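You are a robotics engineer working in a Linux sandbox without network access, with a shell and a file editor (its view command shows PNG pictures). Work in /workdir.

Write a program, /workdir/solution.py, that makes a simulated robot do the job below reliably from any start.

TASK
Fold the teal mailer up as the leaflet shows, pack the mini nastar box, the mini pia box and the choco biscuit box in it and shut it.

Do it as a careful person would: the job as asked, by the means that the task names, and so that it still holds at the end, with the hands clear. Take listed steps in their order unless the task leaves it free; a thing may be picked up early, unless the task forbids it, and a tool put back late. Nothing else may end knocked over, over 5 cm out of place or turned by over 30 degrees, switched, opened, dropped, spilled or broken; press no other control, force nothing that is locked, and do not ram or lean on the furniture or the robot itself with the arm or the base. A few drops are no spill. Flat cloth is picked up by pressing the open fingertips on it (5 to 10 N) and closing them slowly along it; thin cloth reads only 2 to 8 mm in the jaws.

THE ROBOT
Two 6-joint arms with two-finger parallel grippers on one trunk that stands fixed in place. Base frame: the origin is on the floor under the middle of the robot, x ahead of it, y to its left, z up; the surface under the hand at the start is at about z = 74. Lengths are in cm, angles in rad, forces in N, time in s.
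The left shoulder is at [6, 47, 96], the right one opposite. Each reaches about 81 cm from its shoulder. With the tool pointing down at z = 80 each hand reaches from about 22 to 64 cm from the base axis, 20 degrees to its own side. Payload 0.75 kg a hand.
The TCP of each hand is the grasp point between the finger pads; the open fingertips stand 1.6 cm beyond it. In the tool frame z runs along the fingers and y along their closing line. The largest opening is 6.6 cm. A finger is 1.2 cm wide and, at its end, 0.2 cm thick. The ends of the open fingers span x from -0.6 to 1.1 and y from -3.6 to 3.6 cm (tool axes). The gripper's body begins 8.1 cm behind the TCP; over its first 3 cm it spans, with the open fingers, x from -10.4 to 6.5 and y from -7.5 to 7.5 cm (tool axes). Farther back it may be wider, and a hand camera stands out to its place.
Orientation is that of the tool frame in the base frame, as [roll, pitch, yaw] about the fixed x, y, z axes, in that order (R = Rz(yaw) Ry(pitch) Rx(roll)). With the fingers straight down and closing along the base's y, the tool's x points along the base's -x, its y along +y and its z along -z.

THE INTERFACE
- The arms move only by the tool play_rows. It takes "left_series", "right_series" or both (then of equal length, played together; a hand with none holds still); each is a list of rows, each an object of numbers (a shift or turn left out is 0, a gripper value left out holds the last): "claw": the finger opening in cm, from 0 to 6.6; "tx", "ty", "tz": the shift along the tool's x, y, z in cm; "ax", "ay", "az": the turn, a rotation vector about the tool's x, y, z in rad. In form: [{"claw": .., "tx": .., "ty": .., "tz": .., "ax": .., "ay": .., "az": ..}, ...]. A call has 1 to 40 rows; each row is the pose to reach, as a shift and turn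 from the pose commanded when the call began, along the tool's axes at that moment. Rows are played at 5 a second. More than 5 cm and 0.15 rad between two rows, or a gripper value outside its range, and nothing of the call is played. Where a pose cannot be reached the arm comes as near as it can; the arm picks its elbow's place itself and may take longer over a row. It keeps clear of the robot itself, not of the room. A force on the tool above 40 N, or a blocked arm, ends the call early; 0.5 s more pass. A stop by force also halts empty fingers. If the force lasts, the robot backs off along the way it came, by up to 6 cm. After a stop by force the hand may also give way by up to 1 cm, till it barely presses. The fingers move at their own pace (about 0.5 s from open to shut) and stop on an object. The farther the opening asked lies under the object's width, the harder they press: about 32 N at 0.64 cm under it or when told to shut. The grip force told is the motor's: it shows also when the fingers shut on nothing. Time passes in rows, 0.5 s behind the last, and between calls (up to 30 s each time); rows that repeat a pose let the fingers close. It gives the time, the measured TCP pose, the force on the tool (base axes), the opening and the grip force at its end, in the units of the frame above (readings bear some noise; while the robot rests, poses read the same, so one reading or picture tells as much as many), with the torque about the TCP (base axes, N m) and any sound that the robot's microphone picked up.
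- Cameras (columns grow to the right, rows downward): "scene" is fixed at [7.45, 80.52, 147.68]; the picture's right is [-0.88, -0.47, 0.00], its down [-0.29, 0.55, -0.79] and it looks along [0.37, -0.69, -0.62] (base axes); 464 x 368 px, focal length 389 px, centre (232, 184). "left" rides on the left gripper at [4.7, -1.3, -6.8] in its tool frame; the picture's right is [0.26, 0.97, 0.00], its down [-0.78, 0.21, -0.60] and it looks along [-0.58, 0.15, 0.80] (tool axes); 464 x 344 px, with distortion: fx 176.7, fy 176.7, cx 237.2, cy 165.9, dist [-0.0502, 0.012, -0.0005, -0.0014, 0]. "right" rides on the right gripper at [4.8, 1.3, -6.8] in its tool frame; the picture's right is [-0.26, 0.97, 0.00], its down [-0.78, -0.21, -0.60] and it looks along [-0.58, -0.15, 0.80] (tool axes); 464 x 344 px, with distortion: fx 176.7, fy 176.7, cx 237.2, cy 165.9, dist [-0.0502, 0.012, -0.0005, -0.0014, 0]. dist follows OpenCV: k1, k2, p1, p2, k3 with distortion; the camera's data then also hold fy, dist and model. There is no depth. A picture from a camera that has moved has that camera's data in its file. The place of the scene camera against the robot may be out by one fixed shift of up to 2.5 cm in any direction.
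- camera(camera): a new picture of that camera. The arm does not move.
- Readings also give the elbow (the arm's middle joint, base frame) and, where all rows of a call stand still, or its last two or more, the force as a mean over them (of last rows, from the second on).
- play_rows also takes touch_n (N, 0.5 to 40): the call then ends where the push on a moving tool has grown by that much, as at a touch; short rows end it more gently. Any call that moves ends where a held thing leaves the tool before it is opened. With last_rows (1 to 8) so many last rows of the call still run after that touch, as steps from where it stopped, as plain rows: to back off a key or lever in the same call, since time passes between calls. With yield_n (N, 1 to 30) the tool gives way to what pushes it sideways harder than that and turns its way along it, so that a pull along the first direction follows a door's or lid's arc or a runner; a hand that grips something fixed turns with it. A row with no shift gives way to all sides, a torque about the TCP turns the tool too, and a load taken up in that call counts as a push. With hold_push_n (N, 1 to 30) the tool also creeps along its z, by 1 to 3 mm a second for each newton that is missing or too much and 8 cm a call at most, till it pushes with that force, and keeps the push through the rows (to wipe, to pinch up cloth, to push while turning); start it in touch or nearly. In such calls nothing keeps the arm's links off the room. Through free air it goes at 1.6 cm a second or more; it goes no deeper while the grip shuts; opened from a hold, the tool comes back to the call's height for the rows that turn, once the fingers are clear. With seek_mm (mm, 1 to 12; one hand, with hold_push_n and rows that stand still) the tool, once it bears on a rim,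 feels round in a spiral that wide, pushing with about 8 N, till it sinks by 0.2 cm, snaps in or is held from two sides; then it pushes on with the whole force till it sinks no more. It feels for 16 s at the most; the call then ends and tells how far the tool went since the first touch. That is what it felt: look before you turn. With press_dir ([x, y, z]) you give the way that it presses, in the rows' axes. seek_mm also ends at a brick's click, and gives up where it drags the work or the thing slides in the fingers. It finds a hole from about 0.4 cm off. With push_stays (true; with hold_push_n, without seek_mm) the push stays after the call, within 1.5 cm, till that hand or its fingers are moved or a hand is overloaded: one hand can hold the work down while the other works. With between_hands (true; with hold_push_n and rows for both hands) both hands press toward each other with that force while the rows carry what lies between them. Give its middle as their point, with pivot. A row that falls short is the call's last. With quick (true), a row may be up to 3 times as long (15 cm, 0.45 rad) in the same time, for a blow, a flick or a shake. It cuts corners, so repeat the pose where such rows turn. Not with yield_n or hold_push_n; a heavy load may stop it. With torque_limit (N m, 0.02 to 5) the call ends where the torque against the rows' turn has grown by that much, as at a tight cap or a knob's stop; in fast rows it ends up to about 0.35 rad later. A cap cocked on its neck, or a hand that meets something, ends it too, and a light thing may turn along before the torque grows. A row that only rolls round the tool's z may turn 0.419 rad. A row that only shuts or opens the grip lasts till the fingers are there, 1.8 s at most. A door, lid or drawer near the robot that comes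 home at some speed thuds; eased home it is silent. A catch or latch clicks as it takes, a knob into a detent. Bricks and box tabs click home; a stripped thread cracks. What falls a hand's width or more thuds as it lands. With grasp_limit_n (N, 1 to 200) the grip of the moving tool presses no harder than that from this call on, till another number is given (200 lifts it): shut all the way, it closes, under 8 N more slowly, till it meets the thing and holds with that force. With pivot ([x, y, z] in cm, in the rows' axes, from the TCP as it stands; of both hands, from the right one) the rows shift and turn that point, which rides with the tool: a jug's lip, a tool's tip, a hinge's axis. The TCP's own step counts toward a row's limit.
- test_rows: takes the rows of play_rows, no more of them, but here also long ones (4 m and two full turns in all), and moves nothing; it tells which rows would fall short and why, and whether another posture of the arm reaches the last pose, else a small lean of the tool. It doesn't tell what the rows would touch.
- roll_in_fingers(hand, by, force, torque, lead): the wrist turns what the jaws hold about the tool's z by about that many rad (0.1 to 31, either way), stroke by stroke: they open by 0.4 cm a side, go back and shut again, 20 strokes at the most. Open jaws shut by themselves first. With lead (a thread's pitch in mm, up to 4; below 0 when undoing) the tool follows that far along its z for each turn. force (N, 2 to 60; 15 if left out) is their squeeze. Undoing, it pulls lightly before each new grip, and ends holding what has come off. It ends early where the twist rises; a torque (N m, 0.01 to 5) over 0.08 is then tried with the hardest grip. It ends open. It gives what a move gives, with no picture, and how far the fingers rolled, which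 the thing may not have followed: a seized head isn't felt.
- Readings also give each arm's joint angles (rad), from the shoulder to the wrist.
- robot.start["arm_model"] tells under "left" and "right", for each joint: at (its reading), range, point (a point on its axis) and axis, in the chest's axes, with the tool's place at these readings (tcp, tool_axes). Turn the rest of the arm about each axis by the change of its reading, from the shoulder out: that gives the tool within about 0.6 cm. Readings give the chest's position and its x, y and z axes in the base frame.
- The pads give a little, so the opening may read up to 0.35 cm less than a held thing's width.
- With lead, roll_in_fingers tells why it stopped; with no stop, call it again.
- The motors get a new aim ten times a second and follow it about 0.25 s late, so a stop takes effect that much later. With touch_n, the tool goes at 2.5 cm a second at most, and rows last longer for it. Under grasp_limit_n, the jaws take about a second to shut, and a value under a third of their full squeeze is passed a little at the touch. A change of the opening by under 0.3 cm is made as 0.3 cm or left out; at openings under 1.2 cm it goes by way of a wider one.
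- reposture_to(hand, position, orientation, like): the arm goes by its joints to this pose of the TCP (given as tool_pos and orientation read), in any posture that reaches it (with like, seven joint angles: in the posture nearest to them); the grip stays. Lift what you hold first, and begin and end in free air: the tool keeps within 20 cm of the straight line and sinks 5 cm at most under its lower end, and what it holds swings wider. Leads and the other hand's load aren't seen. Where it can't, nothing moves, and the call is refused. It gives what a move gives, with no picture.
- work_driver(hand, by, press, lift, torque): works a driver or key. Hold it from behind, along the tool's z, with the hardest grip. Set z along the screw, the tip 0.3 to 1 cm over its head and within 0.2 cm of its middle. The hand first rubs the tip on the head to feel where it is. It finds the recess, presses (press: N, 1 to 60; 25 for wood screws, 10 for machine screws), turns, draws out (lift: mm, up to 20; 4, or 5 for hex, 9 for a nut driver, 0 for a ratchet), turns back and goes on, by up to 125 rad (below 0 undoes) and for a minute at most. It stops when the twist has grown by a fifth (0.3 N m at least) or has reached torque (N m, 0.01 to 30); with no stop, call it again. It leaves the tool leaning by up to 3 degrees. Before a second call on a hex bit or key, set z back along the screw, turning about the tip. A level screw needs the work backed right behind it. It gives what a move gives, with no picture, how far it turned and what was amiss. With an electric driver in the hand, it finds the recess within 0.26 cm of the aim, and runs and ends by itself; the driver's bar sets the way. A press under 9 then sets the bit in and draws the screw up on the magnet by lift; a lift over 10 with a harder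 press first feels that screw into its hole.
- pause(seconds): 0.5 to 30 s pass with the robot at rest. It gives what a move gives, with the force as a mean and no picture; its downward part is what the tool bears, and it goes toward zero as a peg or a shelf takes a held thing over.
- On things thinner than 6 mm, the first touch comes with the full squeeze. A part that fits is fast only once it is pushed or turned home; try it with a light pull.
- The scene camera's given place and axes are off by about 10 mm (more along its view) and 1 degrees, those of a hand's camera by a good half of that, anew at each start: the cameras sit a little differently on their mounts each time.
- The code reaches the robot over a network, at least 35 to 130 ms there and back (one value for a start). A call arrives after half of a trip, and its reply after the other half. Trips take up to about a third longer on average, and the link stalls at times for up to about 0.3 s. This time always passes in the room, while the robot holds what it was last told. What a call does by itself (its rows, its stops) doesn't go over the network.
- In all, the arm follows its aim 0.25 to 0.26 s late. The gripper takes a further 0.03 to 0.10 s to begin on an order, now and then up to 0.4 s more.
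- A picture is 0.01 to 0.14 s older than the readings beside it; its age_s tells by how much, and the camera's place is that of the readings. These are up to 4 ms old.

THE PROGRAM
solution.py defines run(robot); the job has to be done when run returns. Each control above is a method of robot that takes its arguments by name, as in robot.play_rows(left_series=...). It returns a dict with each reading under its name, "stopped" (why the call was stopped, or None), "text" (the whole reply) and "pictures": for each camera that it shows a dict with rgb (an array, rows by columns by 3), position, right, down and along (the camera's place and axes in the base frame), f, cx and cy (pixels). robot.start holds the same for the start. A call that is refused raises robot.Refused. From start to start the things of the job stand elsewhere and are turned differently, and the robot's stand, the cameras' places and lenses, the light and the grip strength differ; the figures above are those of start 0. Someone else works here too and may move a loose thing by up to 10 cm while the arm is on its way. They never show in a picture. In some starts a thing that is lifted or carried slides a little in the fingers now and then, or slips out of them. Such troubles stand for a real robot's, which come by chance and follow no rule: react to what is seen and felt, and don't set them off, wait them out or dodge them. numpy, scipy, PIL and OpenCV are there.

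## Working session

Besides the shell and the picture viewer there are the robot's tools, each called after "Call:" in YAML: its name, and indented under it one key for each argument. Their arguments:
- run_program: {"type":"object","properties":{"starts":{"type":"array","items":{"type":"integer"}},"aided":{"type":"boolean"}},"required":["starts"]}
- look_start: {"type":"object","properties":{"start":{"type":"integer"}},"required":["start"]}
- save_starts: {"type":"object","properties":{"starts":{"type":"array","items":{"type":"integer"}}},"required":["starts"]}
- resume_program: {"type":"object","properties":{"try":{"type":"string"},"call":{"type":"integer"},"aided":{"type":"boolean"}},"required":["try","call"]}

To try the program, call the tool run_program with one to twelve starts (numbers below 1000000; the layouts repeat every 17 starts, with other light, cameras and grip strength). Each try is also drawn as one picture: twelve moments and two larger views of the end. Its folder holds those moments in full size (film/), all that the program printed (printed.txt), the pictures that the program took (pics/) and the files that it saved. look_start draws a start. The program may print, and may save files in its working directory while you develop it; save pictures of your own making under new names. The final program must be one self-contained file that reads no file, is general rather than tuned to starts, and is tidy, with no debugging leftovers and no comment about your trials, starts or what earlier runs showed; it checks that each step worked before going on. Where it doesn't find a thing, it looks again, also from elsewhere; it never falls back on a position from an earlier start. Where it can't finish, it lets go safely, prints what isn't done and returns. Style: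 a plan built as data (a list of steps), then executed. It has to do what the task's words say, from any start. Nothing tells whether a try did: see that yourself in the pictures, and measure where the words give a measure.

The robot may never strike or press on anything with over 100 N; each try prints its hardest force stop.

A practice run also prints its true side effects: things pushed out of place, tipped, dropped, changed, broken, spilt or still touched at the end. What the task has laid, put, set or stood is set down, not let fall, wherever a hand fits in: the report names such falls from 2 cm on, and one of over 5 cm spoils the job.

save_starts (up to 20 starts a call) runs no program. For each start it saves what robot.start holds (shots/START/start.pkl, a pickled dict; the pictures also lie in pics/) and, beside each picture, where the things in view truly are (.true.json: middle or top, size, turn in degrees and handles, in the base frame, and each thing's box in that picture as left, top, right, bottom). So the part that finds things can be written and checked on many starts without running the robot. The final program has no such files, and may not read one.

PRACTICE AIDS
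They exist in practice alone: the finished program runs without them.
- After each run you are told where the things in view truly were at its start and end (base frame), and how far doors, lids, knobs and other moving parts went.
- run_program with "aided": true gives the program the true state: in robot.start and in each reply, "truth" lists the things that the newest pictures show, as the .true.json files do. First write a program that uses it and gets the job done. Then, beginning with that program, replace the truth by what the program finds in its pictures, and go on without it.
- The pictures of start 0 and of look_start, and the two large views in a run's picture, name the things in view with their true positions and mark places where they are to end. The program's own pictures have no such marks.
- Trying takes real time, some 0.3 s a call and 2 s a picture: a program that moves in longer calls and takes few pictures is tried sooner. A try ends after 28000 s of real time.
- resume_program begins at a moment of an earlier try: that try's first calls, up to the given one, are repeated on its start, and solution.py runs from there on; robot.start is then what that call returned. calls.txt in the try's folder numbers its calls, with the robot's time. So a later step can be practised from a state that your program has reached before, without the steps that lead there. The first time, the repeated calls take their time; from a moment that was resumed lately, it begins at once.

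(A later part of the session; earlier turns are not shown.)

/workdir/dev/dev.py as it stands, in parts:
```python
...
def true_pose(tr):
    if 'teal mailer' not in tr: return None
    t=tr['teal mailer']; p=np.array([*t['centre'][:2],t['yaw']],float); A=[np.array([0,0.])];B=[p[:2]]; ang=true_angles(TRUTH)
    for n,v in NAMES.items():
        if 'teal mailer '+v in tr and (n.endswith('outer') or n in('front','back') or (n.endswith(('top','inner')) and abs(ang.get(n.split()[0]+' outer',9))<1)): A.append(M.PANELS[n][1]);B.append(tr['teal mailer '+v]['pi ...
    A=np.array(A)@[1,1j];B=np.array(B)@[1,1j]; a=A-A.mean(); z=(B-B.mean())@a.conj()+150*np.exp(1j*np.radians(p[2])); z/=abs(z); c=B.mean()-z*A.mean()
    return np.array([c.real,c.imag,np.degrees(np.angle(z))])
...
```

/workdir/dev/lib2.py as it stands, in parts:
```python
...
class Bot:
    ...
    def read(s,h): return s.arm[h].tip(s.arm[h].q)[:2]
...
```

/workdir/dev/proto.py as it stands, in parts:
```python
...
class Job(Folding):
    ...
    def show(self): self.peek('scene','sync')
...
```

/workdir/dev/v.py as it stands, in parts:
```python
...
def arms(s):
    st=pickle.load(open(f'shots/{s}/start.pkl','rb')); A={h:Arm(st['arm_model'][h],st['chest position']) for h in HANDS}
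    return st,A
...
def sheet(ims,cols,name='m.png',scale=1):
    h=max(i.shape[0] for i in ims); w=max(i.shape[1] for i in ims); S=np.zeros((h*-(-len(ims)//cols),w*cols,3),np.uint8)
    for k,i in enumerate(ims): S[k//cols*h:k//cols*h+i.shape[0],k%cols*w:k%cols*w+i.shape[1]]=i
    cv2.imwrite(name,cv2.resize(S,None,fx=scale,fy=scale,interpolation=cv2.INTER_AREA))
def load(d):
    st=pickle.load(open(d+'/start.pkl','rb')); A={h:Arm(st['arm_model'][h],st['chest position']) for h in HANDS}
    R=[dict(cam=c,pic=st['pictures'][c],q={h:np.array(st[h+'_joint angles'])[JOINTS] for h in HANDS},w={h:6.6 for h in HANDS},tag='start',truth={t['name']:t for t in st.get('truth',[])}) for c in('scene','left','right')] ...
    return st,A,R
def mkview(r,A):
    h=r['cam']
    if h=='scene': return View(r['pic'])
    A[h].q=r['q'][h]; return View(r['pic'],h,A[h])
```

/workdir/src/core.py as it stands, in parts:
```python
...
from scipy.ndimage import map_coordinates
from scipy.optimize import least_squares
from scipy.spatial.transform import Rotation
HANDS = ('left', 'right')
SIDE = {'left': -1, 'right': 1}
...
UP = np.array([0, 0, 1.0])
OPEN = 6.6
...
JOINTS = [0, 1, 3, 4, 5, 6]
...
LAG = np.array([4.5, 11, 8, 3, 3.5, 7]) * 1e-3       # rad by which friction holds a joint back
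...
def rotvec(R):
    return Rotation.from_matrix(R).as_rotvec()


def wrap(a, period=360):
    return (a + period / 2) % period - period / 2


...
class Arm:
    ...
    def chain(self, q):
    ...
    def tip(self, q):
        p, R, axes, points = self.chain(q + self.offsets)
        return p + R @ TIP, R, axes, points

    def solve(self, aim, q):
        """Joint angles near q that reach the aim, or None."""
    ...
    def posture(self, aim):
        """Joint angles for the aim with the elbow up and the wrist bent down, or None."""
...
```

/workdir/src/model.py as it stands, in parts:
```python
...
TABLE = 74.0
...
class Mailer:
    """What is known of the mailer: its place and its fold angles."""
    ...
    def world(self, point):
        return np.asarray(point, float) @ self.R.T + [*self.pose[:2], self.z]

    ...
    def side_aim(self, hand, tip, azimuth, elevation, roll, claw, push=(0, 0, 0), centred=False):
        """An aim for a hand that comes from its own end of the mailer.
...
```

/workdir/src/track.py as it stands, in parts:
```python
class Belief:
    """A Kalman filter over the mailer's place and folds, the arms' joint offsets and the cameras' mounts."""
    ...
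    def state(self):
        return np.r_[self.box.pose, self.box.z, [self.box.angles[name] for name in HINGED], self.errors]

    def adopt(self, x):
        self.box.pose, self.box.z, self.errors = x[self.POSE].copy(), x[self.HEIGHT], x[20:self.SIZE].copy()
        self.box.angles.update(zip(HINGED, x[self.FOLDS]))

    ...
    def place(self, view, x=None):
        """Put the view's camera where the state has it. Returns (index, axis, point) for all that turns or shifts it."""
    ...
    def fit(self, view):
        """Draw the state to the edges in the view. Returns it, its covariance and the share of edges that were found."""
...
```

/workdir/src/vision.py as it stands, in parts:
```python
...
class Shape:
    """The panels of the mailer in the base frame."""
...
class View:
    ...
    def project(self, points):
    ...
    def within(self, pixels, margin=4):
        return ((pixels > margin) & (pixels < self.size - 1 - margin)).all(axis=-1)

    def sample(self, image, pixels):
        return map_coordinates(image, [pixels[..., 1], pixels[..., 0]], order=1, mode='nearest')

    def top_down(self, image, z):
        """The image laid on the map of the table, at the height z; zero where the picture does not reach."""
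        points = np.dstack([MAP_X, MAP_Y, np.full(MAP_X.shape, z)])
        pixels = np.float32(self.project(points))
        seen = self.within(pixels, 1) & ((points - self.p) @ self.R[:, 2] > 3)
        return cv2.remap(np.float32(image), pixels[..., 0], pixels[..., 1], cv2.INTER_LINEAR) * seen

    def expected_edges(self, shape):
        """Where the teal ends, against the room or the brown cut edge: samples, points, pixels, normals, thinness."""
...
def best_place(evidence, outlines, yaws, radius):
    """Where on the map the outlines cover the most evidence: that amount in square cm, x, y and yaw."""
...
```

```bash
cd /workdir && python3 dev/c1.py
```

```text
runs/046_start0 [ 29.5  -4.5 -84. ] [ 29.21  -5.7  -84.04] mount sd [0.04 0.03 0.03] [0.02 0.03 0.02]
    touch left tip over card -0.20
    press left tip over card -0.18
    touch right tip over card -0.23
    press right tip over card -0.26
   left [-0.98  0.09  0.    2.37 -0.34  0.42] [ 0.36 -0.33  0.23] [ 0.45 -0.55  0.04] sd [0.05 0.07 0.1 ]
   right [ 0.59  0.56 -0.33 -1.19 -1.12 -2.24] [0.07 0.33 0.14] [ 0.13 -0.48 -0.09] sd [0.05 0.07 0.1 ]
   [ 29.54  -5.74 -84.04] 73.71981098960029 [0.18 0.16 0.27 0.13]
runs/046_start1 [ 29.  -18.5 -96. ] [ 29.87 -17.91 -94.08] mount sd [0.04 0.03 0.02] [0.03 0.03 0.03]
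   l survey 0.47 n 14/16/16 rms 0.07 chi 1 [-0.   -0.01  0.01] [-0.1  -0.01 -0.01] [ 29.59 -18.09 -93.83] 73.73 0.03s
    touch left tip over card -0.10
    press left tip over card -0.07
    touch right tip over card -0.01
    press right tip over card -0.02
   left [-1.08  0.46  0.11  1.34 -0.38  0.53] [-0.27  0.28 -0.38] [ 0.18 -0.73 -0.05] sd [0.06 0.07 0.1 ]
   right [ 0.13  0.07  0.01  0.48 -1.32 -1.29] [ 0.09 -0.33 -0.09] [ 0.27  0.37 -0.01] sd [0.05 0.07 0.1 ]
   [ 30.12 -17.77 -93.84] 73.76229545046226 [0.19 0.17 0.31 0.14]
runs/046_start11 [ 34.  -13.5 -88. ] [ 34.31 -12.21 -89.05] mount sd [0.03 0.02 0.02] [0.03 0.03 0.03]
    touch left tip over card -0.07
    press left tip over card -0.04
    touch right tip over card -0.28
    press right tip over card -0.23
   left [ 0.86  0.75 -0.78 -3.66  0.87  0.96] [ 0.43  0.47 -0.27] [-0.71 -0.34 -0.13] sd [0.05 0.07 0.1 ]
   right [-0.52  0.12 -0.38  2.67 -0.17  1.14] [-0.23 -0.58 -0.71] [ 0.15 -0.38  0.09] sd [0.05 0.07 0.11]
   [ 34.37 -11.89 -89.13] 73.96167090041813 [0.18 0.17 0.31 0.14]
runs/046_start4 [  33.    2. -128.] [  32.71    2.59 -127.25] mount sd [0.03 0.02 0.03] [0.03 0.03 0.03]
    touch left tip over card -0.08
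    press left tip over card -0.05
    touch right tip over card -0.06
    press right tip over card -0.11
   left [-1.34  0.39 -0.27  3.12  1.93 -1.61] [ 0.34 -0.22 -0.21] [-0.66 -0.57  0.06] sd [0.05 0.07 0.09]
   right [ 0.71  0.72 -0.49 -1.7   1.03 -0.44] [-0.03 -0.08 -0.32] [-0.3   0.92  0.  ] sd [0.05 0.07 0.1 ]
   [  32.27    2.52 -127.45] 73.70826882418788 [0.19 0.17 0.31 0.12]
runs/046_start7 [  35.5   -9.  -124. ] [  34.82   -7.68 -125.32] mount sd [0.04 0.04 0.04] [0.03 0.02 0.03]
    touch left tip over card -0.14
    press left tip over card -0.09
    touch right tip over card 0.07
    press right tip over card 0.07
   left [ 0.75  0.36  0.05 -2.28  0.76  2.04] [0.11 0.38 0.21] [ 0.26 -0.02 -0.09] sd [0.05 0.07 0.11]
   right [ 0.34  0.38  0.02 -1.    0.81 -2.74] [ 0.32 -0.33  0.16] [ 0.23 -0.11  0.01] sd [0.04 0.07 0.1 ]
   [  34.43   -7.62 -125.66] 73.64939684221714 [0.18 0.16 0.31 0.13]
runs/046_start8 [ 42.5 -27.5  20. ] [ 41.4  -25.07  17.98] mount sd [0.03 0.02 0.02] [0.02 0.03 0.03]
   l survey 0.47 n 14/14/17 rms 0.05 chi 1 [ 0. -0.  0.] [-0.05 -0.01  0.03] [ 41.17 -24.86  18.42] 73.96 0.03s
    touch left tip over card 0.02
    press left tip over card -0.01
    touch right tip over card -0.20
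    press right tip over card -0.25
   left [-0.16  0.35 -0.09 -1.37  1.58 -2.08] [-0.63  0.22 -0.23] [-0.18  0.12  0.05] sd [0.06 0.07 0.11]
   right [-0.58  0.28 -0.18  2.77 -0.53 -0.68] [ 0.27 -0.35 -0.32] [0.36 1.   0.  ] sd [0.05 0.07 0.1 ]
   [ 41.51 -24.71  18.35] 73.8633283637015 [0.18 0.17 0.29 0.13]
```

```bash
cd /workdir && cat > dev/c2.py <<'E'
exec(open('/workdir/dev/v.py').read())
X=pickle.load(open('/tmp/c1.pkl','rb')); ims=[]
for d in sorted(glob.glob('runs/046*'))[:6:2]:
    st,A,R=load(d); B=Belief(A,Mailer(0,0,0)); B.adopt(X[d][0])
    for h in HANDS:
        rs=[r for r in R if r['cam']==h and r['tag'] in('survey','start')]; V=[mkview(r,A) for r in rs]
        im=np.percentile([r['pic']['rgb'][...,1] for r in rs],85,axis=0).astype(np.uint8)
        v=V[0]; B.place(v); p,Rr=A[h].chain(v.q+B.state[B.JOINT[h]])[:2]
        for s in(-1,1):
            P=np.array([[x,s*y,1.6] for x in(-.1,.9) for y in (3.3,3.5)]); px=v.project(p+P@Rr.T); c=px.mean(0).astype(int)
            crop=cv2.cvtColor(cv2.resize(im[c[1]-16:c[1]+24,c[0]-20:c[0]+20],None,fx=7,fy=7,interpolation=cv2.INTER_CUBIC),cv2.COLOR_GRAY2BGR)
            for q,col in zip(px,[(0,0,255),(0,160,255),(255,0,0),(255,200,0)]): cv2.circle(crop,tuple(np.int32((q-c+[20,16]+.5)*7)),3,col,-1)
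            ims.append(crop)
sheet(ims,4)
E
python3 dev/c2.py
```

```text
(no output)
```

View /workdir/m.png

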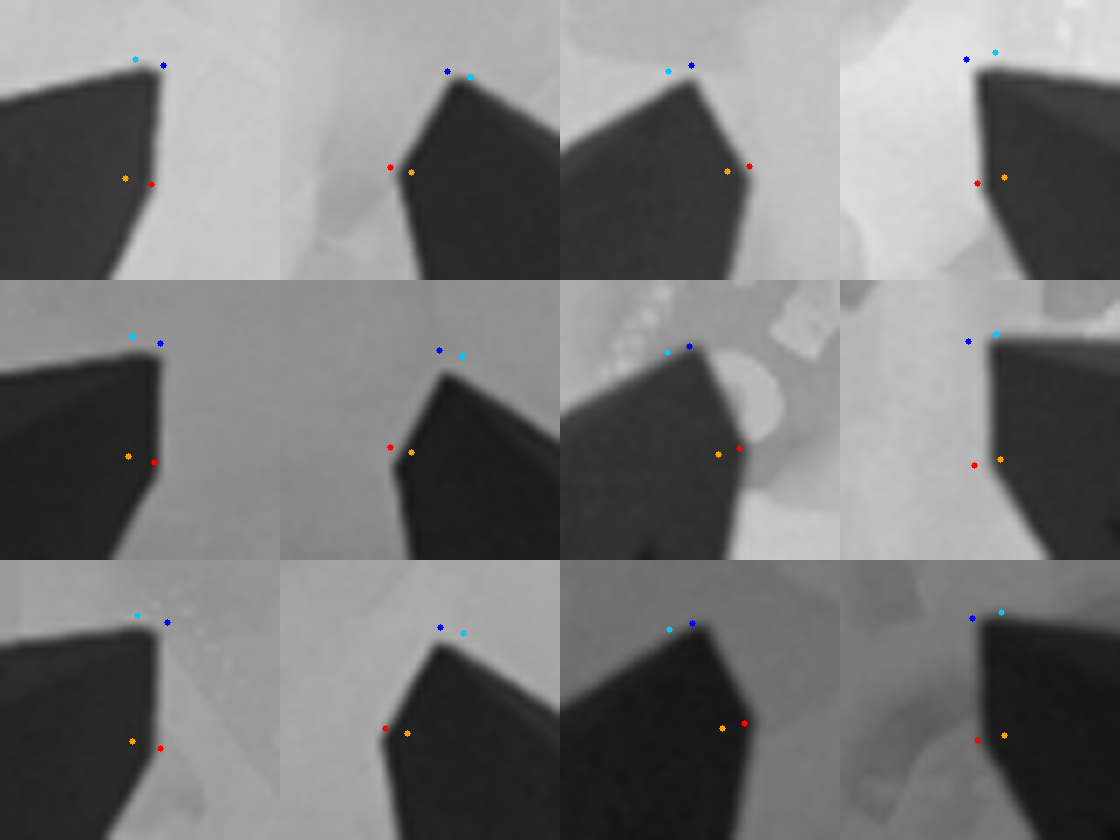

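```bash
cd /workdir && cat >> dev/v.py <<'E'
def calibrated(d):
    st,A,R=load(d); R=[r for r in R if r['tag'] in('start','first','survey','last')]; V=[mkview(r,A) for r in R]
    _,x,y,yaw=best_place(sum(v.top_down(v.card,TABLE) for v in V[:3]),BLANK,range(-180,180,4),32)
    B=Belief(A,Mailer(x,y,yaw))
    for v in V:
        x,P,share=B.fit(v)
        if P is not None and share>.3: B.adopt(x); B.P=P
    for v in V: B.place(v)
    T={}
    for r in R: T.update(r['truth'])
    return A,B,V,T
E
cat > dev/c3.py <<'E'
exec(open('/workdir/dev/v.py').read())
im=np.full((700,900,3),255,np.uint8); cols={'mini nastar box':(0,180,220),'mini pia box':(200,0,220),'choco biscuit box':(20,50,110),'table':(0,160,0)}
f=lambda c:(int(200+c[0]*500),int(200-c[1]*350))
for d in sorted(glob.glob('runs/046*')):
    A,B,V,T=calibrated(d); refs=[]
    for v in V:
        c=np.log((v.rgb[...,[0,2]]+8)/(v.rgb[...,1:2]+8))
        idx,P,px,n,thin=v.expected_edges(Shape(B.box))
        if len(idx)<30: continue
        q=px+5*n; k=v.sample(v.rgb[...,0],q)>70; C=np.c_[v.sample(c[...,0],q[k]),v.sample(c[...,1],q[k])]; ref=np.median(C,0); refs.append((v.hand,ref,np.median(v.sample(v.rgb[...,0],q[k]))))
        for x in C[::8]: cv2.circle(im,f(x-ref),1,cols['table'],-1)
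        for name in list(cols)[:3]:
            t=T[name]; g=Mailer(*t['centre'][:2],t['yaw'],B.box.z); P=g.world([(a,b,1.6) for a in np.linspace(-4,4,9) for b in np.linspace(-1.6,1.6,4)]); q=v.project(P)
            if v.within(q).all() and ((P-v.p)@v.R[:,2]).min()>3:
                C=np.c_[v.sample(c[...,0],q),v.sample(c[...,1],q)]
                for x in C[::2]: cv2.circle(im,f(x-ref),1,cols[name],-1)
    print(d[-7:],[(str(h)[0],np.median([r for k,r,_ in refs if k==h],0).round(2).tolist(),np.std([r for k,r,_ in refs if k==h],0).round(3).tolist(),int(min(b for k,_,b in refs if k==h)),int(max(b for k,_,b in refs if k==h))) for h in (None,*HANDS)])
for t in np.arange(-.4,1.4,.2): cv2.line(im,f((t,-2)),f((t,2)),(200,200,200)); cv2.line(im,f((-2,-t)),f((2,-t)),(200,200,200))
cv2.imwrite('m.png',im)
E
python3 dev/c3.py
```

```text
_start0 [('N', [0.07999999821186066, -0.1899999976158142], [0.004999999888241291, 0.00800000037997961], 180, 205), ('l', [0.10000000149011612, -0.20000000298023224], [0.004999999888241291, 0.00800000037997961], 177, 223), ('r', [0.09000000357627869, -0.20000000298023224], [0.004999999888241291, 0.007000000216066837], 186, 227)]
_start1 [('N', [0.10999999940395355, -0.2199999988079071], [0.0010000000474974513, 0.0010000000474974513], 156, 164), ('l', [0.10000000149011612, -0.20000000298023224], [0.0020000000949949026, 0.008999999612569809], 169, 208), ('r', [0.11999999731779099, -0.2800000011920929], [0.0020000000949949026, 0.00800000037997961], 158, 205)]
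start11 [('N', [0.05000000074505806, -0.15000000596046448], [0.0, 0.0010000000474974513], 159, 165), ('l', [0.11999999731779099, -0.20999999344348907], [0.0010000000474974513, 0.007000000216066837], 144, 174), ('r', [0.10000000149011612, -0.18000000715255737], [0.0020000000949949026, 0.004999999888241291], 172, 216)]
_start4 [('N', [0.12999999523162842, -0.1899999976158142], [0.0, 0.0020000000949949026], 188, 200), ('l', [0.09000000357627869, -0.1899999976158142], [0.0010000000474974513, 0.004999999888241291], 177, 224), ('r', [0.09000000357627869, -0.20000000298023224], [0.003000000026077032, 0.006000000052154064], 164, 189)]
_start7 [('N', [0.05999999865889549, -0.18000000715255737], [0.0, 0.0020000000949949026], 162, 170), ('l', [0.05999999865889549, -0.1899999976158142], [0.0020000000949949026, 0.006000000052154064], 143, 167), ('r', [0.07999999821186066, -0.1899999976158142], [0.0010000000474974513, 0.004999999888241291], 99, 147)]
_start8 [('N', [0.14000000059604645, -0.20000000298023224], [0.0020000000949949026, 0.004999999888241291], 177, 184), ('l', [0.17000000178813934, -0.2199999988079071], [0.014999999664723873, 0.004999999888241291], 222, 252), ('r', [0.09000000357627869, -0.18000000715255737], [0.0020000000949949026, 0.004000000189989805], 174, 195)]
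```

View /workdir/m.png

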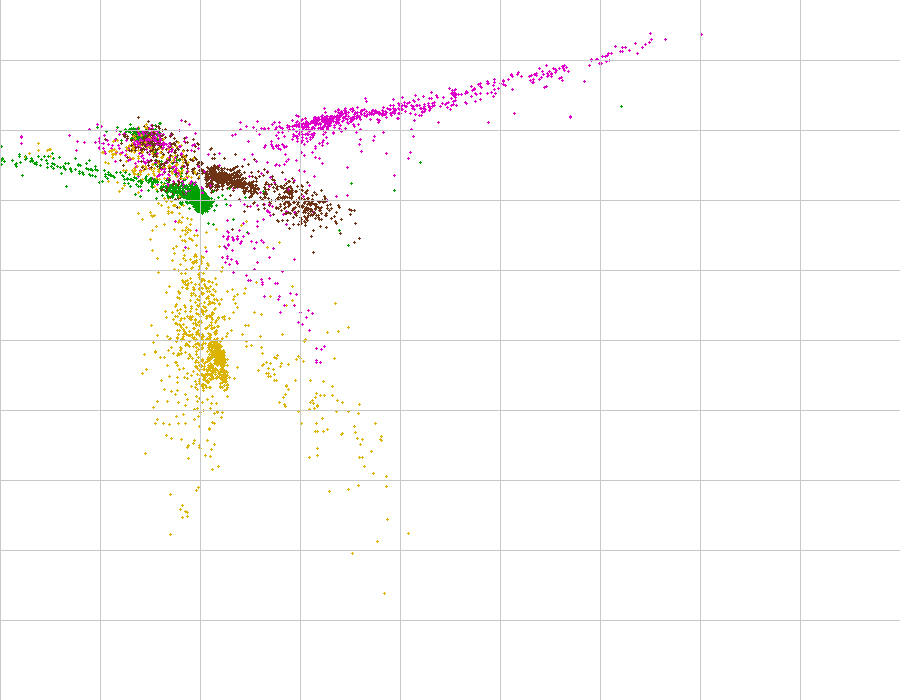

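```bash
cd /workdir && cat > src/bench.py <<'E'


# The table and the goods. Colours are told by their hue against that of the table.
GOODS = {'mini nastar box': (11.0, 5.0), 'mini pia box': (10.5, 5.2), 'choco biscuit box': (10.0, 4.8)}
GOOD_HEIGHT = 1.6


def rectangle(length, width):
    return np.array([(-1, -1), (1, -1), (1, 1), (-1, 1)]) * [length / 2, width / 2]


def hues(view):
    return np.log((view.rgb[..., [0, 2]] + 8) / (view.rgb[..., 1:2] + 8))


class Bench:
    """Finds the goods and the free part of the table."""

    def __init__(self, views, box):
        self.box = box
        samples = {view.hand: [] for view in views}
        for view in views:
            _, _, pixels, normals, _ = view.expected_edges(Shape(box))
            column, row = np.int32(np.clip(pixels + 5 * normals, 0, view.size - 1)).T
            samples[view.hand] += list(hues(view)[row, column][view.rgb[row, column, 0] > 70])
        every = sum(samples.values(), [])
        self.table_hue = {hand: np.median(found if len(found) > 30 else every, axis=0) for hand, found in samples.items()}
        kinds = [self.sort(view) for view in views]
        open_ = sum(v.top_down(k['table'] | k['card'], box.z) for v, k in zip(views, kinds))
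        seen = sum(v.top_down(~k['robot'], box.z) for v, k in zip(views, kinds))
        self.blocked = (open_ < 0.45 * seen) | (seen < 0.5)
        self.places = {name: self.find(name, views) for name in GOODS}

    def sort(self, view):
        """Masks of what the pixels show."""
        hue = hues(view)
        red, blue = (hue - self.table_hue[view.hand]).transpose(2, 0, 1)
        robot = (view.rgb.max(axis=2) < 85) & (np.abs(hue).max(axis=2) < 0.13) & (red < -0.02)
        table = np.hypot(np.where(red < 0, 0.6 * red, red), blue) < 0.05
        nastar, pia, choco = GOODS
        return {'robot': robot, 'table': table, 'card': view.teal > 0.12,
                nastar: (blue < -0.2) & (red < 0.15), pia: (red > 0.1) & (blue > 0.15),
                choco: (red > 0.02) & (red < 0.4) & (np.abs(blue) < 0.12) & ~table}

    def find(self, name, views, height=0.0, near=None, radius=15):
        """The place (x, y, yaw) of a good that lies at this height over the table, or None."""
        kinds, outline, z = [self.sort(view) for view in views], rectangle(*GOODS[name]), self.box.z + height
        bare = [k['table'] | k['card'] for k in kinds]
        evidence = sum(v.top_down(k[name] - 0.5 * b, z + GOOD_HEIGHT) for v, k, b in zip(views, kinds, bare))
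        evidence /= np.maximum(1, sum(v.top_down(~k['robot'], z + GOOD_HEIGHT) for v, k in zip(views, kinds)))
        if near is not None:
            evidence[np.hypot(MAP_X - near[0], MAP_Y - near[1]) > radius + 6] = 0
        area, *place = best_place(evidence, [outline], range(0, 180, 6), 7)
        if area < 7:
            return None
        corners = np.array([(u, v, w) for u, v in outline for w in (0, GOOD_HEIGHT)])
        middle = np.array([*place[:2], z])
        weights = [(v, np.float32(np.where(b, -1, np.where(k[name], 1, 0.6 * ~k['robot']))))
                   for v, k, b in zip(views, kinds, bare) if v.within(v.project(middle)) and (middle - v.p) @ v.R[:, 2] > 8]

        def misfit(pose):
            total = 0.0
            for view, weight in weights:
                hull = cv2.convexHull(np.int32(16 * view.project(Mailer(*pose, z).world(corners))))
                mask = cv2.fillConvexPoly(np.zeros(weight.shape, np.uint8), hull, 255, cv2.LINE_AA, 4)
                total -= cv2.mean(weight, mask)[0] * cv2.countNonZero(mask)
            return total

        simplex = np.array(place) + np.vstack([np.zeros(3), np.diag([0.7, 0.7, 6])])
        return minimize(misfit, place, method='Nelder-Mead', options={'initial_simplex': simplex, 'xatol': 0.05, 'fatol': 5}).x
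E
sed -i 's/from scipy.optimize import least_squares/from scipy.optimize import minimize/' src/core.py
sed -i "s/exec(''.join(open(f'src\/{n}.py').read() for n in .*/exec(''.join(open(f'src\/{n}.py').read() for n in ('core','model','vision','track','bench')))/" dev/v.py
cat > dev/c4.py <<'E'
exec(open('/workdir/dev/v.py').read())
ims=[]
for d in sorted(glob.glob(f'runs/{sys.argv[1]}*')):
    A,B,V,T=calibrated(d); t0=time.time(); N=Bench(V,B.box); sh=B.box.pose-dev.true_pose(T)
    print(d[-7:],'%.1fs'%(time.time()-t0),[None if p is None else np.r_[p[:2]-sh[:2]-T[n]['centre'][:2],wrap(p[2]-T[n]['yaw'],180)].round(1).tolist() for n,p in N.places.items()])
    for n in GOODS:
        E=[]
        for v in V:
            p=N.find(n,[v],near=N.places[n]) if v.hand and v.within(v.project(np.r_[N.places[n][:2],75]),30) else None
            if p is not None: E.append('%.1f/%.0f'%(np.linalg.norm(p[:2]-sh[:2]-T[n]['centre'][:2]),wrap(p[2]-T[n]['yaw'],180)))
        print('     ',n[:9],*E)
    ok=[v.top_down(~N.sort(v)['robot'],B.box.z) for v in V]; rgb=np.dstack([sum(v.top_down(v.rgb[...,c],B.box.z)*k for v,k in zip(V,ok))/np.maximum(sum(ok),.01) for c in (2,1,0)])
    rgb[N.blocked]=rgb[N.blocked]*.6+[0,0,100]; ims.append(cv2.resize(np.uint8(rgb.clip(0,255))[::-1,::-1],None,fx=2,fy=2))
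sheet(ims,3)
E
python3 dev/c4.py 046
```

```text
_start0 2.1s [[0.0, 0.0, 0.5], [0.2, 0.1, 0.4], [0.4, -0.0, -0.3]]
      mini nast 0.2/-0 0.2/2 0.1/2 0.2/-1 0.4/0 0.3/1 3.8/71 0.5/3
      mini pia  0.2/1 0.5/-6 0.8/-45 0.2/-0 0.5/1 0.2/0 0.3/0
      choco bis 0.3/-3 0.8/27 19.4/44 0.5/1 0.3/3 0.5/-1 0.7/-1
_start1 1.9s [[-0.1, 0.0, -0.1], [0.1, -0.1, 0.4], [-0.1, -0.0, -5.5]]
      mini nast 0.4/-1 0.2/0 0.1/1 0.3/-0 0.2/0 0.0/-0 0.2/-2 0.1/1 0.4/0 0.2/-1 0.1/-0 0.2/-1 0.3/0 0.2/-2
      mini pia  0.2/1 1.6/2 0.1/0 0.0/1 0.5/-0 0.1/0
      choco bis 0.4/-5 0.4/-2 10.2/-10 1.5/19 0.3/-2 11.5/23
start11 1.8s [[-0.2, -0.0, -0.3], [0.1, -0.1, -0.3], [0.2, 0.0, 0.4]]
      mini nast 0.4/-1 0.3/-1 0.2/-0 0.6/-4 0.5/0 0.5/-2
      mini pia  0.2/1 0.7/-10 0.2/1 0.1/-0 0.5/-0 0.2/0
      choco bis 0.3/1 15.7/-73 0.5/3 0.4/-1 0.2/-1 0.3/2 0.2/-11 0.4/1
_start4 1.9s [[0.0, -0.0, -0.3], [0.0, 0.0, -0.3], [0.2, 0.1, 1.7]]
      mini nast 0.1/-0 0.0/-0 0.0/-1 0.1/1 0.1/-0 1.0/-1 0.1/-0 0.8/-3 1.7/-16
      mini pia  0.1/-0 0.4/4 0.2/8 0.1/-0 0.1/-1 0.1/0 0.1/0 0.1/-0
      choco bis 0.4/0 1.4/-5 1.3/9 0.5/1 0.2/0 0.3/3
_start7 1.8s [[0.1, 0.1, -0.7], [-0.2, -0.0, -1.0], [0.0, -0.2, -0.1]]
      mini nast 0.2/-1 0.3/-0 0.1/0 0.1/-0 0.2/-0 0.3/4 0.1/-1 0.7/-8 1.0/-7
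      mini pia  1.4/-2 0.5/-1 0.3/-1 0.3/-1 0.1/-1
      choco bis 1.8/-1 8.0/82 0.1/2 4.3/82 0.2/-5 0.3/-1
_start8 1.9s [[-0.4, -0.1, 1.0], [0.2, -0.4, -0.6], [0.4, 0.1, -0.2]]
      mini nast 2.0/-3 0.4/5 0.3/-1 0.5/2 0.5/1 0.5/-2 0.4/4
      mini pia  0.3/0 0.5/-7 0.4/-0 0.3/0
      choco bis 1.1/-9 0.4/3 1.4/8 0.5/-0 2.1/6 0.5/1 1.9/-70
```

View /workdir/m.png

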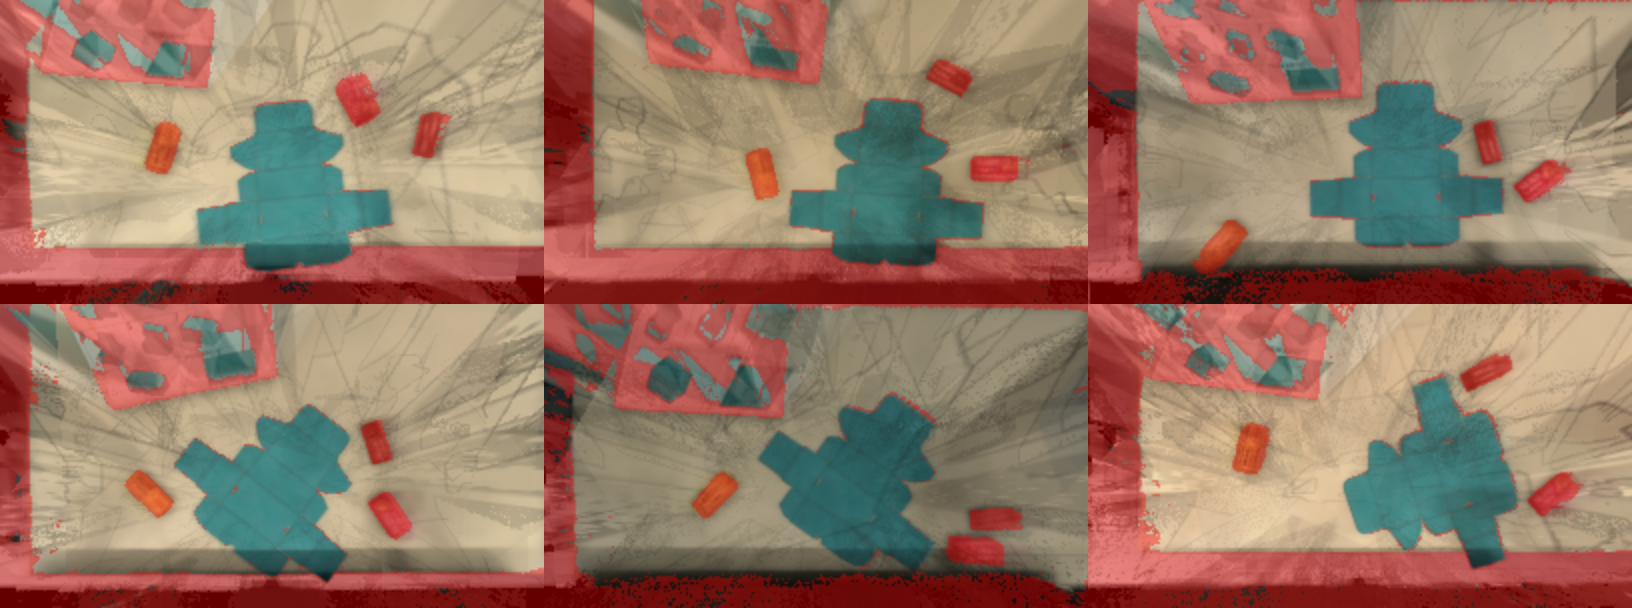

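```bash
cd /workdir && cat >> dev/v.py <<'E'
def from_start(s):
    st,A=arms(s); V=[]
    for c in('scene','left','right'): V.append(mkview(dict(cam=c,pic=st['pictures'][c],q={h:np.array(st[h+'_joint angles'])[JOINTS] for h in HANDS}),A))
    _,x,y,yaw=best_place(sum(v.top_down(v.card,TABLE) for v in V[:3]),BLANK,range(-180,180,4),32); B=Belief(A,Mailer(x,y,yaw))
    for v in V:
        x,P,share=B.fit(v)
        if P is not None and share>.3: B.adopt(x); B.P=P
    for v in V: B.place(v)
    return A,B,V
def mapim(N,V,z,sc=1.5):
    ok=[v.top_down(~N.sort(v)['robot'],z) for v in V]; rgb=np.dstack([sum(v.top_down(v.rgb[...,c],z)*k for v,k in zip(V,ok))/np.maximum(sum(ok),.01) for c in (2,1,0)])
    rgb[N.blocked]=rgb[N.blocked]*.6+[0,0,100]; rgb[(MAP_X%10==0)|(MAP_Y%10==0)]*=.75; rgb[(MAP_X==50)|(MAP_Y==0)]=255; return rgb
def up(rgb,sc=1.5): return cv2.resize(np.uint8(rgb.clip(0,255))[::-1,::-1],None,fx=sc,fy=sc)
E
cat > dev/c5.py <<'E'
exec(open('/workdir/dev/v.py').read())
ims=[]
for s in (2,3,5,6,9,10,12,13,14,15,16):
    A,B,V=from_start(s); N=Bench(V,B.box); im=up(mapim(N,V,B.box.z)); cv2.putText(im,str(s),(380,20),0,.6,(255,255,255),2); ims.append(im)
sheet(ims,4)
E
python3 dev/c5.py
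```

```text
(no output)
```

View /workdir/m.png

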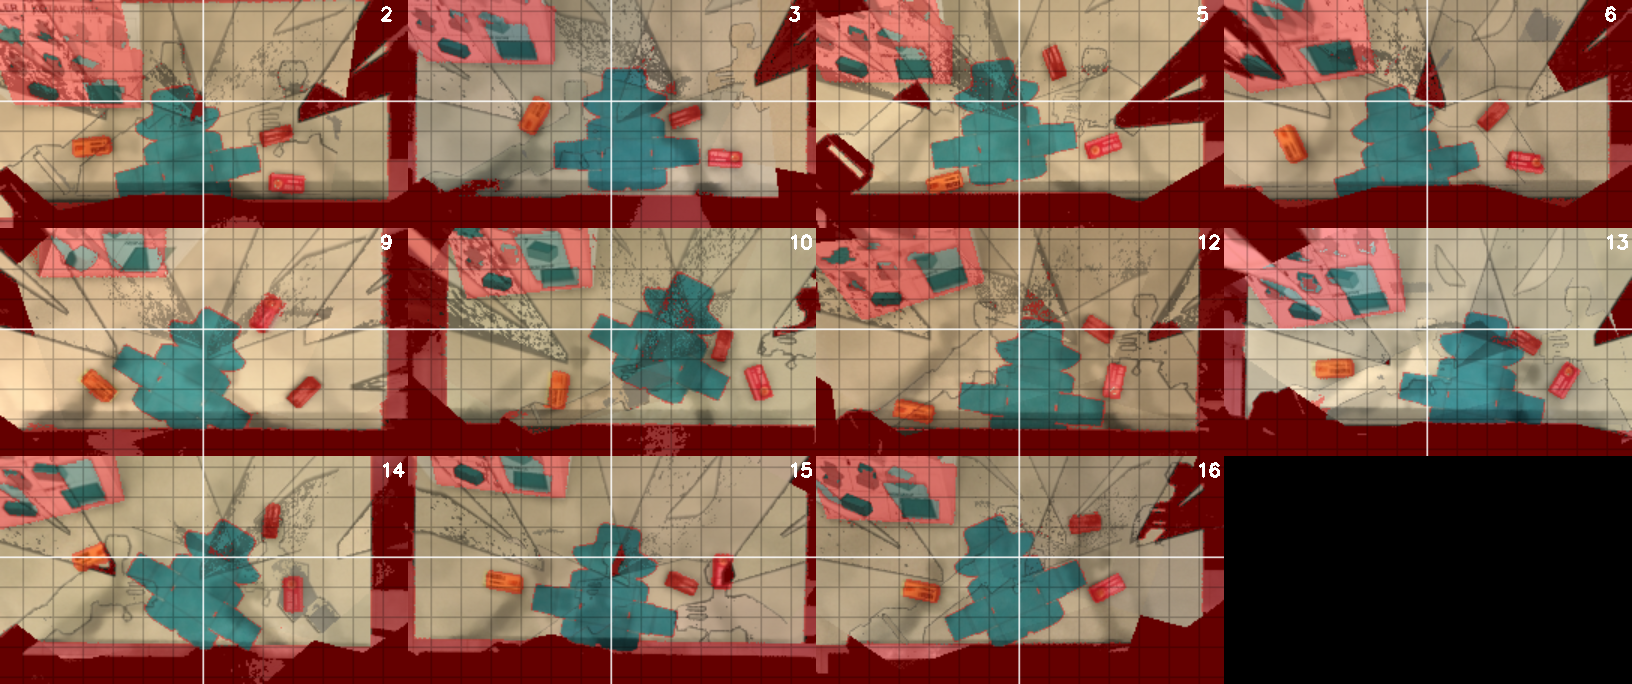

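```bash
cd /workdir && cat > dev/c6.py <<'E'
exec(open('/workdir/dev/v.py').read())
POSES=[((36,-4,22),0,90,0),((30,8,22),0,88,170),((16,-2,9),10,30,0),((10,2,10),0,45,90),((12,4,12),0,75,90),((4,-2,16),0,88,0),((4,6,14),0,85,160),((14,2,12),5,50,-45),((24,-3,16),0,50,90)]
F=Mailer(36,0,-90)
for d in sorted(glob.glob('runs/046*')):
    st,A,R=load(d)
    for h in HANDS:
        rs=[r for r in R if r['cam']==h and r['tag']=='survey']; E=[];Q=[]
        for r,((u,v,w),*g) in zip(rs,POSES):
            a=F.side_aim(h,(SIDE[h]*u,v,w),*g,OPEN,centred=True); p,Rr=A[h].tip(r['q'][h])[:2]; E.append(np.r_[p-a.p,np.degrees(rotvec(Rr@a.R.T))]); Q.append(r['q'][h]-A[h].posture(a))
        E=np.array(E); print(d[-7:],h[0],'mean',E.mean(0),'sd',E.std(0),'q',np.round(1e3*np.mean(Q,0)),np.round(1e3*np.std(Q,0)))
E
python3 dev/c6.py
```

```text
_start0 l mean [-0.15 -0.04 -0.05 -0.24  0.25 -0.11] sd [0.11 0.12 0.14 0.26 0.25 0.22] q [-0. -0.  3.  7.  2. -5.] [4. 5. 6. 4. 4. 5.]
_start0 r mean [ 0.13 -0.11 -0.2  -0.43 -0.1  -0.06] sd [0.12 0.12 0.17 0.34 0.3  0.17] q [-1.  4. -3. -7. -1.  3.] [2. 5. 3. 4. 6. 4.]
_start1 l mean [-0.23 -0.08 -0.13 -0.48  0.53 -0.11] sd [0.08 0.12 0.15 0.36 0.28 0.15] q [ -2.   2.   5.  14.   4. -10.] [4. 5. 6. 6. 6. 7.]
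_start1 r mean [ 0.04 -0.1  -0.39 -0.55  0.31 -0.02] sd [0.12 0.15 0.22 0.36 0.26 0.17] q [-0.  9. -4. -6.  2.  4.] [3. 5. 4. 6. 6. 3.]
start11 l mean [-0.2   0.04 -0.01 -0.53  0.33 -0.02] sd [0.14 0.16 0.14 0.34 0.29 0.21] q [ -4.  -3.   8.  14.   3. -12.] [6. 7. 4. 6. 5. 8.]
start11 r mean [ 0.03 -0.04 -0.3  -0.51  0.13  0.07] sd [0.09 0.14 0.22 0.39 0.21 0.15] q [ 1.  8. -5. -6.  2.  4.] [2. 6. 5. 5. 5. 3.]
_start4 l mean [-0.09 -0.03 -0.06 -0.13  0.09 -0.15] sd [0.1  0.11 0.09 0.39 0.19 0.26] q [ 0.  1.  1.  4.  2. -4.] [2. 3. 5. 6. 6. 7.]
_start4 r mean [-0.07 -0.01 -0.1  -0.07  0.2  -0.05] sd [0.1  0.12 0.17 0.38 0.22 0.15] q [0. 1. 0. 1. 2. 2.] [2. 4. 4. 6. 3. 6.]
_start7 l mean [-0.2  -0.08 -0.1  -0.53  0.49 -0.01] sd [0.06 0.12 0.11 0.42 0.29 0.19] q [-2.  1.  5. 15.  2. -9.] [4. 4. 4. 6. 6. 6.]
_start7 r mean [ 0.03 -0.14 -0.35 -0.69  0.13  0.09] sd [0.07 0.13 0.21 0.35 0.23 0.24] q [  0.   7.  -3. -10.   2.   5.] [2. 5. 4. 6. 6. 6.]
_start8 l mean [-0.13 -0.08 -0.11 -0.48  0.47 -0.04] sd [0.07 0.09 0.1  0.35 0.24 0.19] q [-2.  3.  2. 13.  4. -9.] [4. 4. 5. 5. 6. 7.]
_start8 r mean [ 0.02  0.   -0.25 -0.36  0.2   0.14] sd [0.11 0.11 0.18 0.42 0.32 0.23] q [ 1.  9. -7. -4.  5.  2.] [3. 6. 6. 5. 7. 4.]
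```

```bash
cd /workdir && cat > dev/c7.py <<'E'
exec(open('/workdir/dev/v.py').read())
POSES=[((36,-4,22),0,90,0),((30,8,22),0,88,170),((16,-2,9),10,30,0),((10,2,10),0,45,90),((12,4,12),0,75,90),((4,-2,16),0,88,0),((4,6,14),0,85,160),((14,2,12),5,50,-45),((24,-3,16),0,50,90)]
F=Mailer(36,0,-90)
def grav(a,q):
    p,R,ax,pt=a.chain(q); ms=[(2,(pt[1]+pt[2])/2,1.0),(3,(pt[2]+pt[3])/2,.7),(4,pt[4],.6),(6,p-R[:,2]*11,.9)]
    return np.array([sum(m*9.8*np.cross(c-pt[j],-UP)@ax[j]/100 for k,c,m in ms if j<k) for j in range(6)])
D=[]
for n,d in enumerate(sorted(glob.glob('runs/046*'))):
    st,A,R=load(d)
    for k,h in enumerate(HANDS):
        rs=[r for r in R if r['cam']==h and r['tag']=='survey']; last=None; a=A[h]; q0=R[0]['q'][h]
        for r,((u,v,w),*g) in zip(rs,POSES):
            qa=a.posture(F.side_aim(h,(SIDE[h]*u,v,w),*g,OPEN,centred=True))
            if last is not None: D.append((2*n+k,a,qa,r['q'][h]-qa,np.clip(3*(qa-last)/LAG,-1,1),grav(a,qa),q0))
            last=qa
# unknown: per arm start offset in joints (6), carried as a rigid transform; per joint friction and sag
def Jac(a,q):
    p,R,ax,pt=a.chain(q); return np.vstack([np.cross(ax,-pt).T,ax.T])
rows=[];y=[]
for k,a,qa,e,s,g,q0 in D:
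    M=np.zeros((6,72+12)); M[:,6*k:6*k+6]=np.linalg.solve(Jac(a,qa),Jac(a,q0)); M[:,72:78]=np.diag(s); M[:,78:]=np.diag(g); rows.append(M); y.append(e)
M=np.vstack(rows); y=np.concatenate(y); x=np.linalg.lstsq(M,y,rcond=None)[0]
print('friction left over',x[72:78]*1e3,'LAG',LAG*1e3,'\nsag',x[78:]*1e3,'\nresid',(y-M@x).reshape(-1,6).std(0)*1e3,'raw',y.reshape(-1,6).std(0)*1e3); print((x[:72].reshape(12,6)*1e3).round(0))
E
python3 dev/c7.py
```

```text
friction left over [-0.48 -0.4  -0.99 -0.17  1.37 -0.83] LAG [ 4.5 11.   8.   3.   3.5  7. ] 
sag [   0.      1.59    2.35   16.51    5.06 2330.82] 
resid [1.84 2.6  3.13 2.8  3.11 3.49] raw [ 2.96  5.33  6.27 10.94  5.64  8.23]
[[ -1. -14. -10.   1.   0.  -1.]
 [ -1.  -9. -10.   1.  -0.   1.]
 [ -1. -16. -10.   4.  -0.  -2.]
 [ -0.  -3.  -8.   1.  -2.   2.]
 [ -2.  -7. -32.   4.  12.   0.]
 [  2.  -6.  -9.   1.  -2.   0.]
 [  0. -14. -10.   1.   0.  -2.]
 [  0. -12.  -9.   0.   2.   1.]
 [ -2. -14. -17.   3.   4.  -0.]
 [  1.  -6. -10.   1.   0.  -0.]
 [ -3. -14. -14.   3.   2.  -2.]
 [ -1.  -4. -11.   3.  -2.  -1.]]
```

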